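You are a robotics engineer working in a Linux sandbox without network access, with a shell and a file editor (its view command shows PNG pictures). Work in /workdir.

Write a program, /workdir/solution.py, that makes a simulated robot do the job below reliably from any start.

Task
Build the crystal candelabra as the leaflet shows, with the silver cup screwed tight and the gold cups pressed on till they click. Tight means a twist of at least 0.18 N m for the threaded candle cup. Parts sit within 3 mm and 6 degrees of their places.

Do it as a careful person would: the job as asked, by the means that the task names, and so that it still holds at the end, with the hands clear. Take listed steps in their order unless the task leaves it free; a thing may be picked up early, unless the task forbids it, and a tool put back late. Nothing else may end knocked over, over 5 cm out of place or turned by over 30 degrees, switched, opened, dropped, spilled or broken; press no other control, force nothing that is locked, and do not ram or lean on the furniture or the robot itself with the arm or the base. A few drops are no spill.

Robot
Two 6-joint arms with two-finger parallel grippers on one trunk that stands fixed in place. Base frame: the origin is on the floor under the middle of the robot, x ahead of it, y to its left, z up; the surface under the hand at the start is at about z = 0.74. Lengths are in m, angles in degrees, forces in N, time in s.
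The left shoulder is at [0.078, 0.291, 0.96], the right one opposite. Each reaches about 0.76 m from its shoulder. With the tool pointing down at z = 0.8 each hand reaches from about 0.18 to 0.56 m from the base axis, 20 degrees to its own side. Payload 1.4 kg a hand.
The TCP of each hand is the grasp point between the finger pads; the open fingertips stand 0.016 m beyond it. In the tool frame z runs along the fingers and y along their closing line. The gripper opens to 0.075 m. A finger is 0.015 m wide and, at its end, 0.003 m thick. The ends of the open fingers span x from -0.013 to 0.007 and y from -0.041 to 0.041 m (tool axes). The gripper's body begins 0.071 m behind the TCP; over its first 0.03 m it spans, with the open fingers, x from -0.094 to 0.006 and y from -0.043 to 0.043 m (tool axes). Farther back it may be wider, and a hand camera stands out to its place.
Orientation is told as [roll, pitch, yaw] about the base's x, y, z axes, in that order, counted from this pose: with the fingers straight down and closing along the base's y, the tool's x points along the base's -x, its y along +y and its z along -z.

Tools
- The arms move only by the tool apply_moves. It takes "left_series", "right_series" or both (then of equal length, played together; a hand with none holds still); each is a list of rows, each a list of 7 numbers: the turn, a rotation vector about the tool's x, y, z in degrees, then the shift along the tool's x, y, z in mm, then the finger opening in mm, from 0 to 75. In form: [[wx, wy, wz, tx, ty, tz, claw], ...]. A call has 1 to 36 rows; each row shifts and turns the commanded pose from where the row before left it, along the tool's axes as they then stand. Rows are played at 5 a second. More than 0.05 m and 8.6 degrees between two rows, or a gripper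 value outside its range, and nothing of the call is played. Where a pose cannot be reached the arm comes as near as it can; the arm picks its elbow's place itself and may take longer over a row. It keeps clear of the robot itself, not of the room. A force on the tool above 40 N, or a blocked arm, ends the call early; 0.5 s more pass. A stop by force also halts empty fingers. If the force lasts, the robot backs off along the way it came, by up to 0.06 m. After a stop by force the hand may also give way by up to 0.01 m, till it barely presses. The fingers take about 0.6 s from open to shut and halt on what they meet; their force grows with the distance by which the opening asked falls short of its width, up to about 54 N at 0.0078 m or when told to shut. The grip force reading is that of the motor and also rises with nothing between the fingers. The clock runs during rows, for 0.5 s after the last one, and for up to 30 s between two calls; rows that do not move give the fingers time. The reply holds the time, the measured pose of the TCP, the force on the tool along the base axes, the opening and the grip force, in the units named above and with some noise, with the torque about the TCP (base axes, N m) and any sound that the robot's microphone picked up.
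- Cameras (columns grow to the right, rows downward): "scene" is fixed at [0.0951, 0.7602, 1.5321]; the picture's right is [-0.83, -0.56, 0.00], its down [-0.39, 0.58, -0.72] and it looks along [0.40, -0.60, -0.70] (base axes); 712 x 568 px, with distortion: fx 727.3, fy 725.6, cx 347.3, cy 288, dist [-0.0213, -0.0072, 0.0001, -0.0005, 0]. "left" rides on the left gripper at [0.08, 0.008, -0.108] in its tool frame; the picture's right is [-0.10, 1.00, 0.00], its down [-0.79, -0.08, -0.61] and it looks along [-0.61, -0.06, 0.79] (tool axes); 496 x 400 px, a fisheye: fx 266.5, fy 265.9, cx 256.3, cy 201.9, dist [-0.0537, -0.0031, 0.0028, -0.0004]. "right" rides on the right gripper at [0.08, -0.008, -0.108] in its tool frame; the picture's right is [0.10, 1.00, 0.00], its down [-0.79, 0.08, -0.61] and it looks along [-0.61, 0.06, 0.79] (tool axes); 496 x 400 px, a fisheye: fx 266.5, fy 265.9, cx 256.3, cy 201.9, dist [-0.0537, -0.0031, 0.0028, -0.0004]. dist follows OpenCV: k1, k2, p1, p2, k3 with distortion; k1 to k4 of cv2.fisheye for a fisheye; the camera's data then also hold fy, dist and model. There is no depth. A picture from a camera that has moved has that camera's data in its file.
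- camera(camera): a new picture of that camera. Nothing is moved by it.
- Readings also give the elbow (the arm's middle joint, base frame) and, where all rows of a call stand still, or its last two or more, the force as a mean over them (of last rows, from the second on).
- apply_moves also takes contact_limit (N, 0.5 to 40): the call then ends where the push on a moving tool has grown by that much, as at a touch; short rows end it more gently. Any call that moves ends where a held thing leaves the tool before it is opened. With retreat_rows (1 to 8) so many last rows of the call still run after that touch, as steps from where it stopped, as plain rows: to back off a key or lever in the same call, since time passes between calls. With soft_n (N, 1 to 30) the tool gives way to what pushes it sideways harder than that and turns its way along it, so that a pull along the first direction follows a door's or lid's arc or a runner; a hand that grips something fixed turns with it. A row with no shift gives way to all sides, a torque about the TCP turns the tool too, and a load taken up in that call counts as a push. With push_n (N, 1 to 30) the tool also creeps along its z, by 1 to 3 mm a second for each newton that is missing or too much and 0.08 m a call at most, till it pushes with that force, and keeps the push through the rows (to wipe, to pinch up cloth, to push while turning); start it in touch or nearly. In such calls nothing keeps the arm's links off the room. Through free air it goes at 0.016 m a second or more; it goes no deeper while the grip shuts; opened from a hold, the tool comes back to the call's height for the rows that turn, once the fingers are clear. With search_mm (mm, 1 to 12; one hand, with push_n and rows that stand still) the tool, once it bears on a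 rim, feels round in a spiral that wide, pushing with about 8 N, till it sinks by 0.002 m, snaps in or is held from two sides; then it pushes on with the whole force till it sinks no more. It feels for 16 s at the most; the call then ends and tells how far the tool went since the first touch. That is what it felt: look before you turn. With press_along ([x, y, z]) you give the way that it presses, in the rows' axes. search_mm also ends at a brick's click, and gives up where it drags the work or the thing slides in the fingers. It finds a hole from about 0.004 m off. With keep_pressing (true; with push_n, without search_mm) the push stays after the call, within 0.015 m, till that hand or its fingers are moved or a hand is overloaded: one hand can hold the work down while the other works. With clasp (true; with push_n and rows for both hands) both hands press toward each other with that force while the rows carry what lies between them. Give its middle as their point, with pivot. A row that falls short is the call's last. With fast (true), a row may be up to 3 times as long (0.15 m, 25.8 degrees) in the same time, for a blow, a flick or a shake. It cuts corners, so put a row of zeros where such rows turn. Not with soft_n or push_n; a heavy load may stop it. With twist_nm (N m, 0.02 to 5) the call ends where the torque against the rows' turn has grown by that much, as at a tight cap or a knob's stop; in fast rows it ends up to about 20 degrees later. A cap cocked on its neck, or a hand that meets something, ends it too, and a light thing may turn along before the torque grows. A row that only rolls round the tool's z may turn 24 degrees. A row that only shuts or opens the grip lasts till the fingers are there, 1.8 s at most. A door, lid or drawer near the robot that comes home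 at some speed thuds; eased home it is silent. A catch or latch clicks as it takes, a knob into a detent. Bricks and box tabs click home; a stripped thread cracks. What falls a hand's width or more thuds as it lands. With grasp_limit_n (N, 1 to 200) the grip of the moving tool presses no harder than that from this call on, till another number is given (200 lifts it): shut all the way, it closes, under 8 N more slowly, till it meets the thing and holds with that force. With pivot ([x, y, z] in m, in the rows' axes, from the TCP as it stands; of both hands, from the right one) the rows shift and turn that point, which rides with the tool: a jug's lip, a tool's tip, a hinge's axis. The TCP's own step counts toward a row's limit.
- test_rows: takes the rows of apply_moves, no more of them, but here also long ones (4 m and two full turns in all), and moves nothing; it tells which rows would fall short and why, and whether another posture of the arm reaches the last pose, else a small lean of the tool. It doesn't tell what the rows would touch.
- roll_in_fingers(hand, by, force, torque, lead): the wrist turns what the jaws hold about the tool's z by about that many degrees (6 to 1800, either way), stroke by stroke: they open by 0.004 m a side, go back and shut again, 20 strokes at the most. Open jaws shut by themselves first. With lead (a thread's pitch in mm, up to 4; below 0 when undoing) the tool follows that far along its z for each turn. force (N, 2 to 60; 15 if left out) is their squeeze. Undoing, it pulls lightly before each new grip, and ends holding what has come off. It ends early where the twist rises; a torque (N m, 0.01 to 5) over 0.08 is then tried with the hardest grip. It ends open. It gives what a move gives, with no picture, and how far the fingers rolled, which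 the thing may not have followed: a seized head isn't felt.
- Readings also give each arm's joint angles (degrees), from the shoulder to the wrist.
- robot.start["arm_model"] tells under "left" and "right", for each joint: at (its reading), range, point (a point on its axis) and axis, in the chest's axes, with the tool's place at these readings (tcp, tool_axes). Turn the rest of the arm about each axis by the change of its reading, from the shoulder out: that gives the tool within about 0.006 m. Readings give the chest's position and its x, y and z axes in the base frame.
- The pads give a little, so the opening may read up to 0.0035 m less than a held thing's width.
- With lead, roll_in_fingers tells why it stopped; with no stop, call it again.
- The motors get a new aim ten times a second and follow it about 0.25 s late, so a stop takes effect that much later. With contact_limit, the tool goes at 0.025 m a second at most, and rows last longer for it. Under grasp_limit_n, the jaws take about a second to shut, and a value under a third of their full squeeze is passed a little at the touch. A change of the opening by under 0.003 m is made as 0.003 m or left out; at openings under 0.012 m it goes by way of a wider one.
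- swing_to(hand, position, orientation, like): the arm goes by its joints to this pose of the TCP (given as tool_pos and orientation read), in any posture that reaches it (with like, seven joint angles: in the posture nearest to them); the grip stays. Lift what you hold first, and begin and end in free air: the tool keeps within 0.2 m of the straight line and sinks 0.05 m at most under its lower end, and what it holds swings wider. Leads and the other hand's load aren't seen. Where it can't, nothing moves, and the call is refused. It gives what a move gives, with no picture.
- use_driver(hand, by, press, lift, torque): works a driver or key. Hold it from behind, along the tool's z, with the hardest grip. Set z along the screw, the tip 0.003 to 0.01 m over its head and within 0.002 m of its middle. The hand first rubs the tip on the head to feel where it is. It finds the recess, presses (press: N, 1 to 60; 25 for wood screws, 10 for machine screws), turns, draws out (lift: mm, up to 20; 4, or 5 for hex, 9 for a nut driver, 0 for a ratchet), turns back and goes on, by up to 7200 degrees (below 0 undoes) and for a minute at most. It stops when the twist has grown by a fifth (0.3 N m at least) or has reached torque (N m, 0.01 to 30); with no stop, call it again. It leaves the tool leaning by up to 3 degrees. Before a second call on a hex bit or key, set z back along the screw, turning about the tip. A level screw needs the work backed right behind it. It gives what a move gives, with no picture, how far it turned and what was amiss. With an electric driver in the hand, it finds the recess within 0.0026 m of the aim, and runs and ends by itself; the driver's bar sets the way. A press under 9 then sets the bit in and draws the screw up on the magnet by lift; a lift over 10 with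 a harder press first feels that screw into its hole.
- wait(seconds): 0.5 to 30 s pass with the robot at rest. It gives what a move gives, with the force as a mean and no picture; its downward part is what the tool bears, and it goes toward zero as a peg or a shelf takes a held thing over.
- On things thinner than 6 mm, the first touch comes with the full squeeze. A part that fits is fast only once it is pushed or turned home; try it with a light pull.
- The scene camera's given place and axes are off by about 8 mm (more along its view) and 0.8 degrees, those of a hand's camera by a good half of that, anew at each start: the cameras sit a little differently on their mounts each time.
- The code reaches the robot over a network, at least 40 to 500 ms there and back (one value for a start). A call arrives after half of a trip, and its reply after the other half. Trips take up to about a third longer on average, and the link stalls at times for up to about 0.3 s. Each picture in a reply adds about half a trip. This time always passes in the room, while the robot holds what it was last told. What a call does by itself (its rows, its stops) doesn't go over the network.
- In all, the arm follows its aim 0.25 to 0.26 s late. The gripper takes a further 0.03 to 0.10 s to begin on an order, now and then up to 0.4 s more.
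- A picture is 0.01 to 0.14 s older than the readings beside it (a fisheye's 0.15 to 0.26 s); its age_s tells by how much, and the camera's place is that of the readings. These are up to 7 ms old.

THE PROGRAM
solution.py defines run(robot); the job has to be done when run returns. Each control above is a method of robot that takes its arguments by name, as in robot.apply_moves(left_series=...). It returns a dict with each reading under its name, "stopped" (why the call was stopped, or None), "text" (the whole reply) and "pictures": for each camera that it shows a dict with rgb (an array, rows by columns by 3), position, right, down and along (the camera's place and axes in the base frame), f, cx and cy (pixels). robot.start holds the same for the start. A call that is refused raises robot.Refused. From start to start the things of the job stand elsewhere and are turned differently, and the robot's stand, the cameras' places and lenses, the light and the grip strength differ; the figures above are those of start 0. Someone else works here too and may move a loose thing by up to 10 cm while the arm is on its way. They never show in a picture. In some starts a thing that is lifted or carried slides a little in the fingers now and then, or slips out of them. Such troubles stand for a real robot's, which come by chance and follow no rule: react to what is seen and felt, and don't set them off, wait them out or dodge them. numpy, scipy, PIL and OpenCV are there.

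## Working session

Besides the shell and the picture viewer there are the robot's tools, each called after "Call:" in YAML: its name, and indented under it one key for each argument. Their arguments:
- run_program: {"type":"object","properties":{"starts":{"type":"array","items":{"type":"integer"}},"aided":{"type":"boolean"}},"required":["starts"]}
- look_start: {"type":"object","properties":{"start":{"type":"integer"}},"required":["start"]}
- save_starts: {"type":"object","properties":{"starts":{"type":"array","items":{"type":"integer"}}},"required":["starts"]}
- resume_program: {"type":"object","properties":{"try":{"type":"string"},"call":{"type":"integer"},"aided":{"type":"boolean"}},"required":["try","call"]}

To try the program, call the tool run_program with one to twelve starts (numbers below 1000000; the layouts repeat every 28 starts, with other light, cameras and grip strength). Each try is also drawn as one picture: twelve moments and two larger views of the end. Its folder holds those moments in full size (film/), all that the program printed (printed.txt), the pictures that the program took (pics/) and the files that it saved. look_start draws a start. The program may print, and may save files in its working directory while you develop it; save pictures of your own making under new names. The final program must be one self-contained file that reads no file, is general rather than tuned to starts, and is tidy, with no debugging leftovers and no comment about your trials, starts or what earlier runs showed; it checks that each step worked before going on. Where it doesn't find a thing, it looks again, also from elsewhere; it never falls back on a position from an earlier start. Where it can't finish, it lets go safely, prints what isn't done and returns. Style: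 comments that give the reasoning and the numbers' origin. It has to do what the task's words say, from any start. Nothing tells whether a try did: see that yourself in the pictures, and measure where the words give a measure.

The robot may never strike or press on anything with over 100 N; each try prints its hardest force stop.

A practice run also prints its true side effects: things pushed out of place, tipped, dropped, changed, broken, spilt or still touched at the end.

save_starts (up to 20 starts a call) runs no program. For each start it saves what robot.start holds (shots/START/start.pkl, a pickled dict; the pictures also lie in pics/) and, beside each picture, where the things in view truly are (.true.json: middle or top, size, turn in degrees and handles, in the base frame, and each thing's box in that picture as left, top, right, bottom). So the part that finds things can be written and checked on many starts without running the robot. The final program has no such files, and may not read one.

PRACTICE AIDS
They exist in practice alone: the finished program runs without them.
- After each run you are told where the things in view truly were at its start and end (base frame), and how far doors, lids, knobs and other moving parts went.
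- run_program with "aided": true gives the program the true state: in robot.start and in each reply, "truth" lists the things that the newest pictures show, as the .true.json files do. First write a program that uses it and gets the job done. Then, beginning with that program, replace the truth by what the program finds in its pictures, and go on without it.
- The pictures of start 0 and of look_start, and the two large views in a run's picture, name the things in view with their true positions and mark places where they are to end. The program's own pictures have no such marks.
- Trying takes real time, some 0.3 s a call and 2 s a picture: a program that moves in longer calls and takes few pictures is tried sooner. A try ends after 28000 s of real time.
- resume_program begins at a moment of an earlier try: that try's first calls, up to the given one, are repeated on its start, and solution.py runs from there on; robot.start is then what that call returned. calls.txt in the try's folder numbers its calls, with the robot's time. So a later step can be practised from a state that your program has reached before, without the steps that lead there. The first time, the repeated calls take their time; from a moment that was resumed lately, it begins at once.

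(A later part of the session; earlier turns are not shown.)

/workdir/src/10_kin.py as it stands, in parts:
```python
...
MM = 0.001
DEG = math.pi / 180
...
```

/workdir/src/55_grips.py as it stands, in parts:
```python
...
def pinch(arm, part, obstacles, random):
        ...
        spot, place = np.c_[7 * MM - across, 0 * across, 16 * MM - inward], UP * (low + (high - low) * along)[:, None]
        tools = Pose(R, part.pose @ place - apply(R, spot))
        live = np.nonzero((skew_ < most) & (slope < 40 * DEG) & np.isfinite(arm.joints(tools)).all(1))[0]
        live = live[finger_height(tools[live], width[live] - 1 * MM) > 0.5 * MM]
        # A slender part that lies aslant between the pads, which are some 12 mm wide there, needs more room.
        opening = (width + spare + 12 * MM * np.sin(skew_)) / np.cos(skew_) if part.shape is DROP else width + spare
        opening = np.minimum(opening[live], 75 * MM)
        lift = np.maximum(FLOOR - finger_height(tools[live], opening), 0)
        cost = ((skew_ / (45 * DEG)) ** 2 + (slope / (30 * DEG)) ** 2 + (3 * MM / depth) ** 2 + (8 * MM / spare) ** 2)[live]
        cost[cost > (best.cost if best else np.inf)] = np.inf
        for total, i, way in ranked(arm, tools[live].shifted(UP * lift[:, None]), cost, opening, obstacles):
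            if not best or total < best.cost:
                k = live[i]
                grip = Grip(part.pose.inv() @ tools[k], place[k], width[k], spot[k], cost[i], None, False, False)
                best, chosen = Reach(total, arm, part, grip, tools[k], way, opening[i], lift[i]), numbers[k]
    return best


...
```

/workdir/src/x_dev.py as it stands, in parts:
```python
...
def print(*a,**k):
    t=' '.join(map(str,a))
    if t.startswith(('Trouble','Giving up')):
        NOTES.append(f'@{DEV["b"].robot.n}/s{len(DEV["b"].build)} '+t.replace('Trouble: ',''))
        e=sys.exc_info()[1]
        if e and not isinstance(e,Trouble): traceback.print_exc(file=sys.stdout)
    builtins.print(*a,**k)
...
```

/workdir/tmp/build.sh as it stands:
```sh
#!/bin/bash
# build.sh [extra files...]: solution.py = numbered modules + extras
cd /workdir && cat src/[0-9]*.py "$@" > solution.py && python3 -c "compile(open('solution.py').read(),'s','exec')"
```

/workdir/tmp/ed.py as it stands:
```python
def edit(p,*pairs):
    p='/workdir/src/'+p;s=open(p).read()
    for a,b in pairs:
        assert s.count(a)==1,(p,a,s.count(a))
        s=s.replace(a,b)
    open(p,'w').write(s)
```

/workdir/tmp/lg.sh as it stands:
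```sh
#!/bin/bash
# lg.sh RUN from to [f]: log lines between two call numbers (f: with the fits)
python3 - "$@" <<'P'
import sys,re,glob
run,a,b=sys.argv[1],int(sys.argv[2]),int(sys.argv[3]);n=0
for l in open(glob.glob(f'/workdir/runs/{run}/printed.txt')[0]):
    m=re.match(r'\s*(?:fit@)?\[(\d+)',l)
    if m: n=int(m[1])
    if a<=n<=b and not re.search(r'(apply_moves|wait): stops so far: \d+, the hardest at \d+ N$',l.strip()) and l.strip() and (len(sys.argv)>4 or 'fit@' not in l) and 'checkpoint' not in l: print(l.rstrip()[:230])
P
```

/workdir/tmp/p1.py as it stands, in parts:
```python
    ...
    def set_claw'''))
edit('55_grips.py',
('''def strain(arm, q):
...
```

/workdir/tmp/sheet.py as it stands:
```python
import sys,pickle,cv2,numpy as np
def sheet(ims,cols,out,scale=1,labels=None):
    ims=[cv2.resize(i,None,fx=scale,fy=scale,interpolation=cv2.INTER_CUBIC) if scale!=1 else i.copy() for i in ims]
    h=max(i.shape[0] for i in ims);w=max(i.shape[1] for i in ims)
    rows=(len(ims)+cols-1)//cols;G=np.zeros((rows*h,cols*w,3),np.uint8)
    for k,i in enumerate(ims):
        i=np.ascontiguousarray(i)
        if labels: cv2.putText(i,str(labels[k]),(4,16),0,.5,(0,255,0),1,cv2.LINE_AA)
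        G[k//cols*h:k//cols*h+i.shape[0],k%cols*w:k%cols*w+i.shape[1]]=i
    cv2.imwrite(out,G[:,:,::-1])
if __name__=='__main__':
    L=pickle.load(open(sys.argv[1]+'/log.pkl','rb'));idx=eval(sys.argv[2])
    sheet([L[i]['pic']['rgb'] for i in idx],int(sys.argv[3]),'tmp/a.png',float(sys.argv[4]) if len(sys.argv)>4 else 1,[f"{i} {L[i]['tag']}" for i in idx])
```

```bash
cd /workdir; cat src/x_dev.py; cat tmp/dbg.py; ls runs/045_start12/ runs/045_start12/dbg | head -40; sed -n '459,478p' runs/045_start12/calls.txt | cut -c1-220
```

```text
# ---------------- development harness (never part of the final program) ----------------
import pickle, os, time, traceback
np.set_printoptions(precision=2,suppress=True,linewidth=170)
SHAPES={s.name:s for s in COLOURS}
class Counted:
    def __init__(s,robot,n=0): s.r,s.n,s.start,s.pics,s.spent=robot,n,robot.start,[],0.
    def __getattr__(s,name):
        if name=='Refused': return s.r.Refused
        def f(**kw):
            t=time.time();r=getattr(s.r,name)(**kw);s.n+=1;s.spent+=time.time()-t
            if name!='camera' and name!='test_rows':
                extra=[l for l in r['text'].split('\n') if not l.startswith(('t:','left_','right_','chest','left joints','right joints'))]
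                if extra: print(f'   [{s.n}] {name}:',' | '.join(extra))
            return r
        return f
def P2(p): return None if p is None else (p.R,p.p)
def snapshot(rig,**more):
    allp=rig.parts+rig.lost+[r for p in rig.lost for r,_ in p.riders]
    ix=lambda p:None if p is None else allp.index(p)
    def enc(p):
        return dict(host=ix(p.host),built=p.built,place=p.place,fast=p.fast,score=p.score,misses=p.misses,home=p.home and (P2(p.home[0]),ix(p.home[1])),riders=[(ix(r),P2(q)) for r,q in p.riders] if p in rig.lost else [])
    return dict(n=rig.robot.n,parts=[(p.shape.name,P2(p.pose),enc(p)) for p in allp],counts=(len(rig.parts),len(rig.lost)),clutter=rig.clutter,barred=np.packbits(rig.barred) if np.ndim(rig.barred) else None,
        ghost=[(b.shape.name,P2(b.pose)) for b in getattr(rig,'ghost',[])],build={k:ix(p) for k,p in getattr(rig,'build',{}).items()},
        arms={h:dict(err=a.model.errors,aim=P2(a.aim),claw=a.claw,load=a.load,held=ix(a.held),in_hand=P2(a.in_hand),width=a.width,g=a.held and (P2(a.grip.tool),)+tuple(a.grip)[1:]) for h,a in rig.arms.items()},reading={k:v for k,v in rig.reading.items() if k not in('pictures','truth')},**more)
def restore(rig,d):
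    allp=[]
    for n,p,v in d['parts']: allp.append(Part(SHAPES[n],p and Pose(*p)));vars(allp[-1]).update(v)
    at=lambda i:None if i is None else allp[i]
    for p in allp: p.host=at(p.host);p.home=p.home and (Pose(*p.home[0]),at(p.home[1]));p.riders=[(at(i),Pose(*q)) for i,q in p.riders]
    a,b=d.get('counts',(len(allp),0));rig.parts,rig.lost=allp[:a],allp[a:a+b]
    if 'counts' not in d:
        for p in allp:
            if p.shape is CANDLE: p.host=[q for q in allp if q.shape is CANDLE_BLOCK][0]
    if d.get('barred') is not None: rig.barred=np.unpackbits(d['barred'])[:Chart.CELLS[...,0].size].reshape(Chart.CELLS.shape[:2])>0
    rig.clutter=d['clutter'];rig.ghost=[Body(SHAPES[n],Pose(*p)) for n,p in d.get('ghost',[])];B=d.get('build',[]);rig.build={k:at(i) for k,i in (B.items() if isinstance(B,dict) else enumerate(B))}
    for k,p in rig.build.items():
        if k and p.place is None: p.place=np.array(STEPS[k][2])*MM
    if 'reading' in d: rig.reading=d['reading']
    for h,a in rig.arms.items():
        e=d['arms'][h];a.model.set(e['err'])
        if 'aim' in e:
            a.aim,a.claw,a.load=Pose(*e['aim']),e['claw'],e['load']
            if e['held'] is not None and 'g' in e: a.held=at(e['held']);a.in_hand=Pose(*e['in_hand']);a.width=e['width'];a.grip=Grip(Pose(*e['g'][0]),*e['g'][1:])
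    rig.robot.n=d.get('n',0)
def checkpoint(rig,name,**more):
    pickle.dump(snapshot(rig,**more),open(f'ck_{name}.pkl','wb'));print(f'== checkpoint {name} at call {rig.robot.n} t={rig.reading["t"]}')
def overlay(p,bodies,others=(),size=400,zoom=None,centre=None,gain=1.3,draw=True):
    c=p.project(bodies[0].middle if centre is None else centre)
    r=zoom or min(150,max(14,1.25*bodies[0].shape.radius*p.focal[0]/norm(bodies[0].middle-p.camera.p)))
    k=size/(2*r);M=np.array([[-k,0,size/2+k*c[0]],[0,-k,size/2+k*c[1]]])
    im=cv2.warpAffine(np.clip(p.rgb*gain,0,255).astype('u1'),M,(size,size),flags=cv2.INTER_CUBIC)
    if draw:
        pts,t,w=visible_edges(bodies,p,list(others))
        for x in p.project(pts)@M[:,:2].T+M[:,2]: cv2.circle(im,(int(x[0]*8),int(x[1]*8)),5,(0,255,0),-1,cv2.LINE_AA,3)
    return im
DEV={'n':0,'rig':None}
_picture=Rig.picture
def picture(self,arm):
    self.rest()
    data=self.robot.camera(camera=arm.hand)['pictures'][arm.hand]
    p=Picture(data,arm.model,arm.gap,arm.other.bodies(),arm.load);p.n=self.robot.n;DEV['rig']=self
    os.makedirs('raw',exist_ok=True)
    d=snapshot(self,data=data,hand=arm.hand);d['clutter']=d['barred']=None
    pickle.dump(d,open(f'raw/{p.n:04d}.pkl','wb'))
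    return p
Rig.picture=picture
_fit=fit
def fit(guesses,pictures,others=(),**kw):
    out=_fit(guesses,pictures,others,**kw)
    if DEV['rig'] is not None and len(pictures)<=3 and not DEV.get('quiet'):
        os.makedirs('dbg',exist_ok=True)
        print(f'   fit@{[p.n for p in pictures]}','; '.join(f"{g.bodies[0].shape.name} s={g.score:.2f} n={g.seen:.0f} d={(g.free@g.state)[3:]/MM} r={(g.free@g.state)[:3]/DEG}" for g in guesses))
        for p,nu in zip(pictures,out):
            keep=p.camera;p.camera=Pose(turn(-nu[:3])@keep.R,keep.p-nu[3:])
            im=overlay(p,[b for g in guesses for b in g.bodies],others,size=320,zoom=None if len(guesses)==1 else 65 if guesses[-1].within<1 else 170);p.camera=keep
            cv2.putText(im,f'{p.n} {p.hand[0]} '+' '.join(f'{g.score:.2f}' for g in guesses),(3,14),0,.5,(255,255,0),1,cv2.LINE_AA)
            DEV['n']+=1;cv2.imwrite(f'dbg/{p.n:04d}_{DEV["n"]:03d}.jpg',im[:,:,::-1],[1,93])
    return out

def jlag(a): return (inverse(a.model.stated,a.aim)-inverse(a.model.stated,a.command(a.q,a.load)))/DEG
def tell(a,tag): print(f'   {tag}: lag',a.lag[3:]/MM,'jlag',jlag(a),'tau',load_torque(a.model.base,a.q,a.load)[1:5],'F',a.reading('contact_force'),'gap',round(a.gap/MM,1))

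def wrap_method(cls,name,before=None,after=None):
    f=getattr(cls,name)
    def g(self,*a,**k):
        if before: before(self,*a,**k)
        r=f(self,*a,**k)
        if after: after(self,r,*a,**k)
        return r
    setattr(cls,name,g)
def say(rig,*a): print(f'[{rig.robot.n}]',*a)
def rs(r): return f"{r.part} at {r.part.middle[:2]} {r.arm.hand} cost {r.cost:.1f} pitch {r.grip.pitch} z{r.grip.place[2]/MM:.0f} spot {r.grip.spot[::2]/MM} lean {np.arccos(-r.tool.axis[2])/DEG:.0f} lift {r.lift/MM:.1f}"
wrap_method(Handler,'take',lambda s,r:say(s,'TAKE',rs(r)))
wrap_method(Handler,'close_on',None,lambda s,r,a,p,g:say(s,'closed',r,round(a.gap/MM,1),'lag',a.lag[3:]/MM))
wrap_method(Handler,'hand_over',lambda s,*a:say(s,'HANDOVER'))
wrap_method(Handler,'set_down',lambda s,a,*x,**k:say(s,'SETDOWN',a.held),lambda s,r,a,*x,**k:say(s,'set down',a.tool.p))
wrap_method(Surveyor,'look_near',lambda s,spot:say(s,'LOOKNEAR',spot,[str(p) for p in s.lost]),lambda s,r,spot:say(s,'still lost',[str(p) for p in s.lost]))
wrap_method(Surveyor,'look_round',lambda s:say(s,'LOOKROUND',[str(p) for p in s.lost]))
wrap_method(Rig,'regain',None,lambda s,r,p,pose,host=None:s.robot.n>79 and say(s,'regain',p,p.middle,p.pose.axis,round(p.score,2)))
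wrap_method(Fitter,'lower',None,lambda s,r,a,d,step:say(s,f'lower {d/MM:.1f} short {r/MM:.1f} lag',a.lag[3:]/MM,'z',round((a.held.pose.p[2]-TABLE)/MM,1)))
wrap_method(Fitter,'line_up',lambda s,a,seat,aside:say(s,'line_up',a.hand,aside/MM),lambda s,r,a,seat,aside:say(s,'lined',(a.held.pose.p-r.pose@seat.mouth)/MM,'tilt',round(angle_between(a.held.pose.axis,UP)/DEG,1)))
wrap_method(Fitter,'locate',None,lambda s,r,p,seat,pics:say(s,'locate',p,round(r[0],2),r[1]/MM,round(angle_between(p.pose.axis,UP)/DEG,1)))
wrap_method(Fitter,'sits',None,lambda s,r,p,seat,pics:r or say(s,'NOTSEATED',p))
wrap_method(Builder,'recover',lambda s,keep:say(s,'RECOVER',keep))
wrap_method(Builder,'do_step',lambda s,k:print('#####',k,STEPS[k][0].name),lambda s,r,k:checkpoint(s,f'{k+1:02d}'))
wrap_method(Builder,'inspect',lambda s:say(s,'INSPECT'))
wrap_method(Surveyor,'survey',None,lambda s,r:(checkpoint(s,'00'),print('found',' '.join(f'{p.shape.name[:4]}{p.score:.2f}' for p in s.parts),'lost',[str(p) for p in s.lost])))
def _stock(s,pics): DEV['quiet']=1
wrap_method(Surveyor,'take_stock',_stock,lambda s,r,p:DEV.update(quiet=0))
wrap_method(Surveyor,'seek',_stock,lambda s,r,p:DEV.update(quiet=0))
CK=open('/workdir/tmp/CK').read().strip()
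import builtins,sys
NOTES=[]
def print(*a,**k):
    t=' '.join(map(str,a))
    if t.startswith(('Trouble','Giving up')):
        NOTES.append(f'@{DEV["b"].robot.n}/s{len(DEV["b"].build)} '+t.replace('Trouble: ',''))
        e=sys.exc_info()[1]
        if e and not isinstance(e,Trouble): traceback.print_exc(file=sys.stdout)
    builtins.print(*a,**k)
_run,_init,_survey=run,Builder.__init__,Builder.survey
def _i(s,robot): _init(s,robot);DEV['b']=s
Builder.__init__=_i
if CK: Builder.survey=lambda s:restore(s,pickle.load(open(CK,'rb')))
def run(robot):
    try: _run(Counted(robot))
    except Exception: traceback.print_exc(file=sys.stdout)
    b=DEV['b']
    builtins.print('_'*2000)
    builtins.print('END steps',len(b.build),'calls',b.robot.n,'t',b.reading['t'],'cpu',round(time.process_time()),'\n'+'\n'.join(NOTES[:14]))
import sys,glob,cv2,os
from sheet import sheet
run=glob.glob(f'/workdir/runs/{sys.argv[1]}*')[0];a,b=(int(sys.argv[2]),int(sys.argv[3])) if len(sys.argv)>3 else (0,9999)
F=[f for f in sorted(glob.glob(run+'/dbg/*.jpg'),key=lambda f:int(f[:-4].split('_')[-1])) if a<=int(os.path.basename(f)[:4])<=b]
print(len(F));sheet([cv2.imread(f)[:,:,::-1] for f in F[:30]],min(len(F),5),'/workdir/tmp/a.png')
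runs/045_start12/:
calls.txt
ck_00.pkl
ck_01.pkl
ck_02.pkl
ck_03.pkl
ck_04.pkl
ck_05.pkl
ck_06.pkl
ck_07.pkl
ck_08.pkl
ck_09.pkl
ck_10.pkl
ck_11.pkl
ck_12.pkl
ck_13.pkl
ck_14.pkl
ck_15.pkl
ck_16.pkl
ck_17.pkl
ck_18.pkl
ck_19.pkl
dbg
film
film.png
pics
printed.txt
raw
solution.py

runs/045_start12/dbg:
0120_001.jpg
0120_002.jpg
0120_003.jpg
0123_004.jpg
0123_005.jpg
0123_006.jpg
0137_007.jpg
0137_010.jpg
0137_013.jpg
459 786.1 s camera
460 790.4 s apply_moves
461 796.9 s apply_moves
462 798.3 s wait
463 798.7 s camera
464 800.3 s apply_moves
465 801.6 s wait
466 802.0 s camera
467 803.8 s apply_moves
468 805.2 s apply_moves
469 806.4 s apply_moves
470 807.6 s apply_moves
471 808.9 s apply_moves
472 810.1 s apply_moves
473 811.4 s apply_moves
474 812.6 s apply_moves
475 813.8 s apply_moves
476 815.4 s apply_moves
477 816.4 s apply_moves
478 817.7 s apply_moves
```

```bash
cd /workdir; cat src/32_parts.py; tmp/lg.sh 045_start12 459 504 f
```

```text
# The kit's parts, each upright as in the leaflet with its lowest point at the origin. The sections
# (mm) are fitted to close-up pictures of the parts, good to about 0.3 mm.

def bead(radius, height):
    """A faceted ball with flat ends and a bore."""
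    end, belt = (0.52 * radius, 0), (0.87 * radius, 0.2 * height)
    half = [(4.4, 0), end, belt]
    return Lathe(half + [(radius, height / 2)] + [(r, height - z) for r, z in half[::-1]])


def cup(stem, bore):
    """A candle cup on a stem of this length."""
    return Lathe([(bore, 0), (9, 0), (9, stem), (14.5, stem + 5), (14.5, stem + 27), (12.5, stem + 27), (11, stem + 22),
                  (11, stem + 5), (0, stem + 5), (0, stem + 2), (3.8, stem + 2), (3.8, 1.5)])


ROD_TOP = 170
FOOT = Shape("foot", [Lathe([(0, 0), (66, 0), (66, 9.5), (61.5, 12.7), (20, 19.3), (14, 26), (0, 26)]),
                      Lathe([(0, 20), (3.6, 20), (3.6, ROD_TOP - 1.7), (2.4, ROD_TOP), (0, ROD_TOP)])], 4)
LARGE_BALL = Shape("large ball", [bead(21, 34)])
SMALL_BALL = Shape("small ball", [bead(18, 30)])
RING = Shape("spacer ring", [Lathe([(5.7, 0), (10.5, 0), (14, 2.2), (14, 11.8), (10.5, 14), (5.7, 14), (4.4, 12), (4.4, 2)])])
DISH = Shape("drip dish", [Lathe([(5.5, 0), (24.5, 0), (27, 3), (27, 12), (23.5, 12), (23.5, 4), (5.5, 4)])])
DROP = Shape("drop", [Lathe([(0, 0), (4.2, 13), (4, 47), (8, 47), (8, 57), (5, 60), (3.5, 60), (2.5, 62.5), (0, 62.5)])], 2)
GOLD_CUP = Shape("gold cup", [cup(8, 5.3)])
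SILVER_CUP = Shape("silver cup", [cup(14, 4.4)])
CANDLE = Shape("candle", [Lathe([(0, 0), (10.2, 0), (10.2, 89), (1.5, 89), (4, 95), (0, 106)])])
POST = [(0, 0), (12.8, 0), (12.8, 10), (7.3, 15), (7.3, 19), (12, 25), (12, 28), (3.9, 28), (3.9, 39.5), (2.3, 42), (0, 42)]
POSTS = np.array([(120, 0, 0), (-120, 0, 0)])
EYES = np.array([(60, 0, 0), (-60, 0, 0), (0, 60, 0), (0, -60, 0)])
CROSS_ARM = Shape("cross arm", [
    Lathe([(5.6, 0), (14, 0), (14, 16), (5.6, 16), (4.4, 14), (4.4, 2)]), *[Lathe(POST, at) for at in POSTS],
    *[Lathe([(6.2, 0), (10.5, 0), (10.5, 10), (6.2, 10)], at) for at in EYES],
    *[Convex.box((s * a, s * b), (-5.3, 5.3), (0, 10)) for s in (1, -1) for a, b in ((11, 53), (67, 110))],
    *[Convex.box((-5.3, 5.3), (s * 11, s * 53), (0, 10)) for s in (1, -1)]])
# The two wooden blocks that belong to the kit's packing: an empty one, and the one that the candles stand in.
EMPTY_BLOCK = Shape("empty block", [Convex.box((-100, 100), (-22, 22), (0, 56))], 5)
CANDLE_BLOCK = Shape("candle block", [Convex.box((-95, 95), (-27, 27), (0, 26))], 5)
CANDLE_HOLES = np.array([(-62, 0, 5), (0, 0, 5), (62, 0, 5)])

# Weight (N) and the height of its middle (mm), from the arm's lag with the part in hand.
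WEIGHTS = {FOOT: (13.5, 9), LARGE_BALL: (0.8, 17), SMALL_BALL: (0.5, 15), RING: (0.4, 7), DISH: (0.3, 4), DROP: (0.2, 47),
           GOLD_CUP: (0.5, 16), SILVER_CUP: (0.5, 20), CANDLE: (0.25, 42), CROSS_ARM: (3.0, 8)}

# The gripper in the tool frame (mm), carved from pictures that each hand took of the other. A finger
# is given with its pad at y = 0, as rows of height, back edge, front edge and thickness.
FINGER_ROWS = (((16, -2, 7, 3), (0, -17.5, 7.3, 6.5)), ((0, -17.5, 7.3, 6.5), (-40, -64, 8, 23), (-55, -90, 8, 29)),
               ((-55, -90, 8, 29), (-70, -90, 8, 29)))
FINGERS = [Shape("finger", [Convex([(x, s * y, z) for z, back, front, thick in rows for x in (back, front)
                                    for y in (0, thick)]) for rows in FINGER_ROWS], 5) for s in (1, -1)]
PALM = Shape("palm", [Convex.box((-95, 7), (-44, 44), (-88, -69)), Convex.box((-95, -35), (-44, 44), (-69, -56)),
                      Lathe([(0, -205), (31, -205), (31, -84), (0, -84)], (-44, 0, 0))], 8)
CAMERA = {hand: Shape("camera", [Convex.box((74, 101), np.array([-13, 13]) + 8 * side, (-134, -107)),
                                 Convex.box((-15, 76), np.array([-5, 5]) + 8 * side, (-126, -114))], 6)
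          for hand, side in SIDE.items()}


def gripper(hand, tool, gap):
    """The bodies of a hand at a tool pose, fingers first."""
    half = tool.R[..., 1] * np.asarray(gap)[..., None] / 2
    fingers = [Body(shape, tool.shifted(side * half)) for shape, side in zip(FINGERS, (1, -1))]
    return fingers + [Body(PALM, tool), Body(CAMERA[hand], tool)]


# Generous hulls of the upper arm, the forearm and the wrist, each in its link's axes (mm).
LINK_SHAPES = {1: Shape("upper arm", [Convex.box((-40, 40), (-48, 48), (-40, 304))], 15),
               2: Shape("forearm", [Convex([(x + a, y, z + b) for x, z in ((0, 0), (50, 60), (245, 60))
                                            for a in (-36, 36) for b in (-36, 36) for y in (-40, 40)])], 12),
               3: Shape("wrist", [Convex.box((-30, 108), (-36, 36), (-34, 82))], 10)}

[459] locate drop 0.46 [-0.58  0.32 -0.17] 0.4
##### 8 drop
[459] TAKE drop at [0.72 0.41] left cost 2.1 pitch None z52 spot [ 3.5  12.66] lean 51 lift 4.9
   fit@[463] candle block s=0.00 n=0 d=[0. 0. 0.] r=[0. 0. 0.]
   fit@[463] drop s=0.34 n=210 d=[-0.18 -1.21  0.  ] r=[0.   0.   0.33]
   fit@[466] candle block s=0.00 n=0 d=[0. 0. 0.] r=[0. 0. 0.]
   fit@[466] drop s=0.34 n=233 d=[ 0.09 -1.36  0.  ] r=[ 0.    0.   -0.33]
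[476] closed False 0.0 lag [-0.16  1.14 -2.5 ]
Trouble: the fingers shut to 0.0 mm on the drop.
[476] RECOVER 1
[480] LOOKNEAR [0.72 0.4  0.75] ['drop']
[489] regain drop [0.75 0.41 0.75] [-0.67 -0.73  0.1 ] 0.38
[489] still lost []
[489] TAKE drop at [0.75 0.41] left cost 3.2 pitch None z53 spot [ 3.34 13.22] lean 49 lift 2.8
   fit@[492] candle block s=0.00 n=0 d=[0. 0. 0.] r=[0. 0. 0.]
   fit@[492] drop s=0.40 n=179 d=[0.92 1.01 0.  ] r=[ 0.    0.   -0.18]
   fit@[495] candle block s=0.00 n=0 d=[0. 0. 0.] r=[0. 0. 0.]
   fit@[495] drop s=0.37 n=175 d=[-2.06 -1.67  0.  ] r=[ 0.    0.   -1.14]
   [497] apply_moves: stops so far: 1, the hardest at 40 N | stopped in row 3 (left hand): the force on the tool passed its limit at 40 N (the readings are from after the stop); the commanded pose is now the measured one
[503] closed False 0.0 lag [-0.02  0.13 -2.22]
Trouble: the fingers shut to 0.0 mm on the drop.
[503] RECOVER False
```

```bash
cd /workdir/tmp; export OMP_NUM_THREADS=1 OPENBLAS_NUM_THREADS=1; rm -f a.png; python3 dbg.py 045_start12 463 545; cat lib.py | head -80
```

```text
14
import glob,pickle,sys,time
sys.path.insert(0,'/workdir/tmp')
from sheet import sheet
for _f in sorted(glob.glob('/workdir/src/[0-9]*.py')): exec(compile(open(_f).read(),_f,'exec'))
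np.set_printoptions(precision=2,suppress=True,linewidth=170)
def overlay(p,bodies,others=(),size=400,zoom=None,centre=None,gain=1.3,draw=True):
    """crop round the bodies with their model edges"""
    c=p.project(bodies[0].middle if centre is None else centre)
    r=zoom or max(14,1.25*bodies[0].shape.radius*p.focal[0]/norm(bodies[0].middle-p.camera.p))
    k=size/(2*r);M=np.array([[-k,0,size/2+k*c[0]],[0,-k,size/2+k*c[1]]])
    im=cv2.warpAffine(np.clip(p.rgb*gain,0,255).astype('u1'),M,(size,size),flags=cv2.INTER_CUBIC)
    if draw:
        pts,t,w=visible_edges(bodies,p,list(others))
        for x in p.project(pts)@M[:,:2].T+M[:,2]: cv2.circle(im,(int(x[0]*8),int(x[1]*8)),8,(0,255,0),-1,cv2.LINE_AA,3)
    return im
exec(open('/workdir/src/x_dev.py').read().split("DEV={")[0].split("def overlay")[0])
class _R:
    def __init__(s,reading): s.start=reading;s.n=0
def raw(run,n,cls=None):
    """rig and picture as they were at that picture of a dev run"""
    d=pickle.load(open(glob.glob(f'/workdir/runs/{run}/raw/{n:04d}.pkl')[0],'rb'))
    if d['clutter'] is None: d['clutter']=np.zeros((0,3))
    rig=(cls or Fitter)(_R(d['reading']));restore(rig,d);a=rig.arms[d['hand']]
    p=Picture(d['data'],a.model,a.gap,a.other.bodies(),a.load);p.n=n
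    return rig,p
def raws(run): return sorted(int(f[-8:-4]) for f in glob.glob(f'/workdir/runs/{run}*/raw/*.pkl'))
```

View /workdir/tmp/a.png

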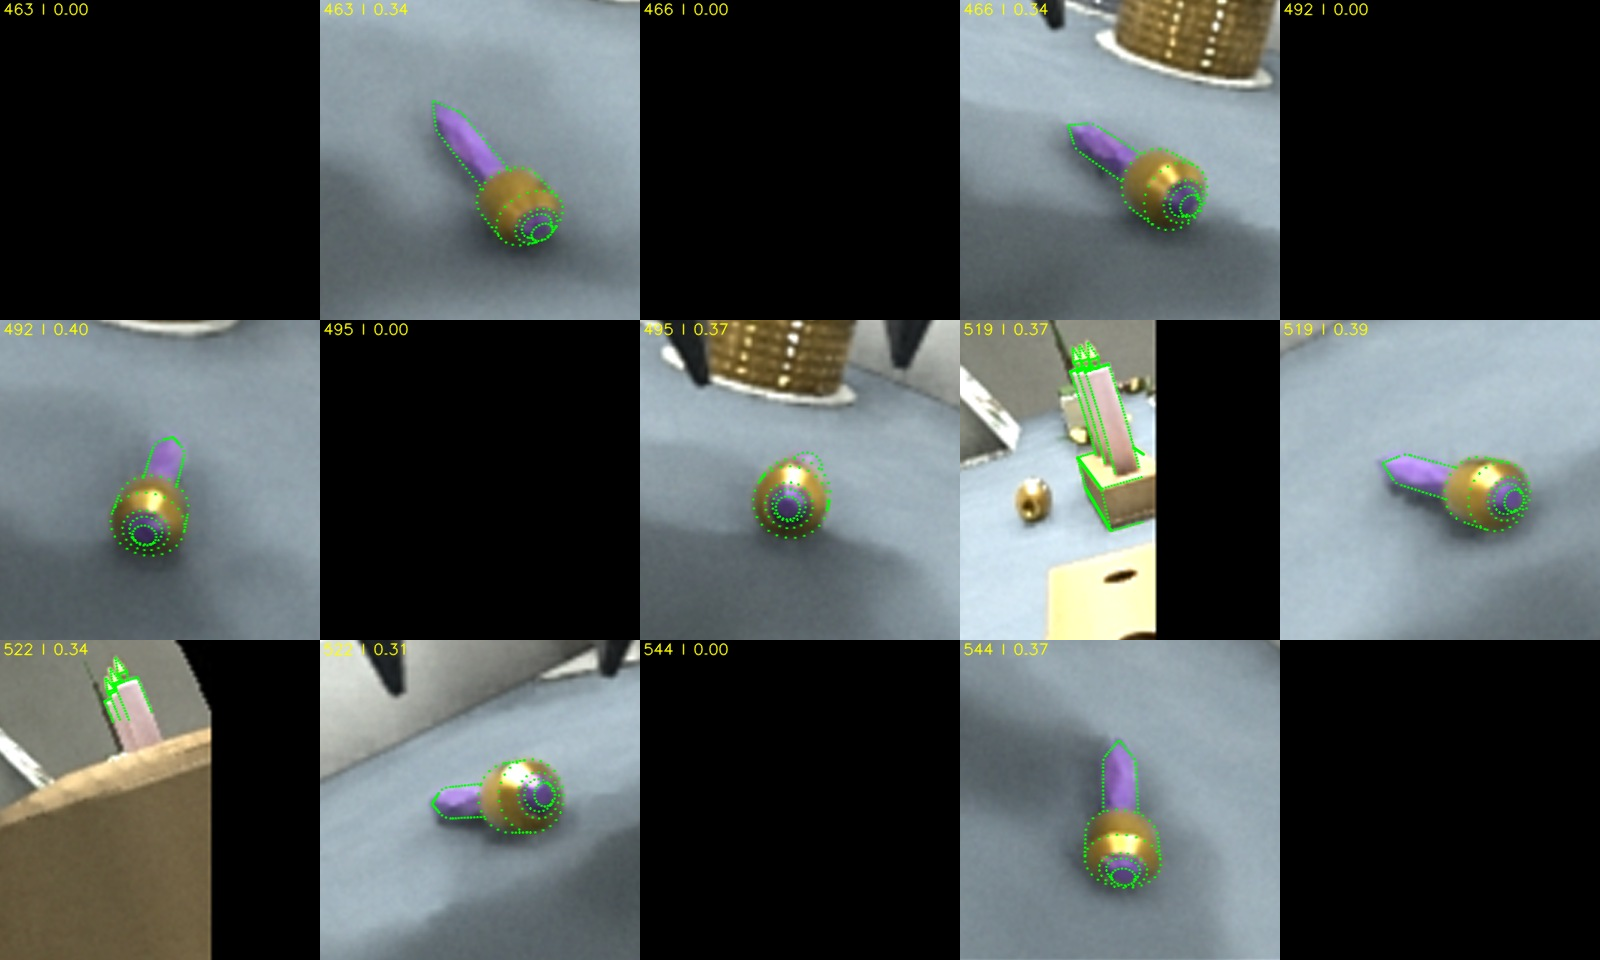

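```bash
cd /workdir; python3 - <<'P'
import re,glob
for f in sorted(glob.glob('runs/0[34]*_start*/printed.txt')):
    last=None
    for l in open(f):
        if 'TAKE' in l: last=l.strip()
        if 'closed' in l and last and l.startswith('['):
            if 'pitch None' in last or 'False' in l: print(f.split('/')[1],last[:120],'|',l.strip()[:60])
            last=None
P
```

```text
036_start0 [268] TAKE drop at [0.64 0.45] left cost 1.1 pitch None z53 spot [ 2.8  10.53] lean 47 lift 1.4 | [276] closed True 16.7 lag [-1.13  0.81 -0.31]
036_start0 [313] TAKE drop at [0.74 0.45] left cost 1.2 pitch None z53 spot [ 2.23 11.62] lean 50 lift 1.6 | [323] closed True 16.7 lag [0.26 0.96 1.57]
036_start0 [992] TAKE drip dish at [ 0.2  -0.58] right cost 1.6 pitch None z7 spot [ 2.13 13.32] lean 18 lift 0.6 | [1000] closed False 0.0 lag [0.52 0.62 1.13]
038_start1 [312] TAKE drop at [0.7  0.47] left cost 0.9 pitch None z52 spot [ 2.78 11.76] lean 49 lift 0.0 | [320] closed True 16.2 lag [-1.19  0.66 -0.77]
038_start2 [336] TAKE drop at [0.69 0.48] left cost 2.5 pitch None z53 spot [-2.05 10.96] lean 36 lift 5.1 | [351] closed True 17.3 lag [ -5.71   2.45 -11.02]
038_start3 [296] TAKE drop at [0.61 0.43] left cost 1.7 pitch None z22 spot [ 1.96 12.81] lean 19 lift 1.0 | [302] closed True 7.4 lag [-2.58 -0.38 -2.78]
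038_start3 [338] TAKE drop at [0.51 0.44] left cost 3.0 pitch None z34 spot [ 3.44 12.64] lean 49 lift 1.9 | [346] closed True 7.4 lag [-0.82 -1.76 -2.61]
039_start6 [299] TAKE drop at [0.54 0.35] left cost 3.2 pitch None z33 spot [ 4.17 13.33] lean 34 lift 7.0 | [314] closed True 7.1 lag [ 0.03  1.91 -1.94]
039_start8 [352] TAKE drop at [0.58 0.2 ] left cost 1.4 pitch None z53 spot [ 1.74 11.78] lean 24 lift 2.3 | [361] closed True 17.2 lag [ 2.96 -1.41  0.55]
039_start9 [149] TAKE large ball at [0.78 0.16] left cost 5.2 pitch None z21 spot [ 0.02 13.94] lean 61 lift 3.0 | [159] closed True 35.8 lag [-1.05  0.51 -2.29]
039_start9 [276] TAKE drop at [ 0.65 -0.1 ] right cost 1.3 pitch None z32 spot [ 3.68 12.66] lean 50 lift 2.1 | [287] closed True 7.4 lag [-1.17 -0.22 -2.18]
039_start9 [322] TAKE drop at [0.55 0.21] left cost 2.5 pitch None z53 spot [ 3.22 12.44] lean 50 lift 1.2 | [332] closed True 14.9 lag [ 1.16 -0.3   0.23]
041_start11 [568] TAKE drop at [0.65 0.41] left cost 1.2 pitch None z52 spot [ 1.3  10.24] lean 11 lift 2.5 | [579] closed True 14.8 lag [2.14 1.02 1.83]
041_start12 [520] TAKE drop at [0.67 0.4 ] left cost 2.1 pitch None z52 spot [ 0.92 12.17] lean 21 lift 3.0 | [534] closed True 14.4 lag [3.91 2.12 6.67]
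041_start15 [420] TAKE drop at [0.7  0.28] left cost 2.6 pitch None z53 spot [-1.1  12.12] lean 23 lift 5.1 | [432] closed True 16.2 lag [-0.  -0.1 -0.1]
041_start16 [401] TAKE drop at [ 0.63 -0.06] right cost 0.7 pitch None z53 spot [ 2.06 11.02] lean 38 lift 1.2 | [414] closed True 14.6 lag [ 0.05  1.38 -1.34]
045_start11 [462] TAKE drop at [0.64 0.41] left cost 1.4 pitch None z52 spot [ 1.95 11.02] lean 16 lift 3.2 | [478] closed True 14.8 lag [-0.74  0.06 -1.48]
045_start12 [398] TAKE drop at [0.67 0.4 ] left cost 2.6 pitch None z52 spot [ 3.01 11.35] lean 19 lift 3.9 | [413] closed True 14.4 lag [-0.02 -0.41 -1.64]
045_start12 [459] TAKE drop at [0.72 0.41] left cost 2.1 pitch None z52 spot [ 3.5  12.66] lean 51 lift 4.9 | [476] closed False 0.0 lag [-0.16  1.14 -2.5 ]
045_start12 [489] TAKE drop at [0.75 0.41] left cost 3.2 pitch None z53 spot [ 3.34 13.22] lean 49 lift 2.8 | [503] closed False 0.0 lag [-0.02  0.13 -2.22]
045_start12 [516] TAKE drop at [0.76 0.42] left cost 2.8 pitch None z53 spot [ 4.11 13.06] lean 53 lift 2.5 | [528] closed False 0.0 lag [-0.86 -0.88 -2.09]
045_start12 [541] TAKE drop at [0.78 0.41] left cost 5.4 pitch None z33 spot [ 4.83 13.8 ] lean 55 lift 6.1 | [558] closed True 7.0 lag [-3.24 -1.6  -6.26]
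```

```bash
cd /workdir; cat tmp/ed.py; python3 - <<'P'
import sys; sys.path.insert(0,'tmp')
from ed import edit
edit('55_grips.py',
("""        cost = ((skew_ / (45 * DEG)) ** 2 + (slope / (30 * DEG)) ** 2 + (3 * MM / depth) ** 2 + (8 * MM / spare) ** 2)[live]
""","""        # The very end of the pads squeezes a stout part out more easily than a slender one.
        shallow = np.where(width > 10 * MM, 4.5, 3) * MM / depth
        cost = ((skew_ / (45 * DEG)) ** 2 + (slope / (30 * DEG)) ** 2 + shallow**2 + (8 * MM / spare) ** 2)[live]
"""))
P
tmp/build.sh src/x_dev.py
```

```text
def edit(p,*pairs):
    p='/workdir/src/'+p;s=open(p).read()
    for a,b in pairs:
        assert s.count(a)==1,(p,a,s.count(a))
        s=s.replace(a,b)
    open(p,'w').write(s)
```

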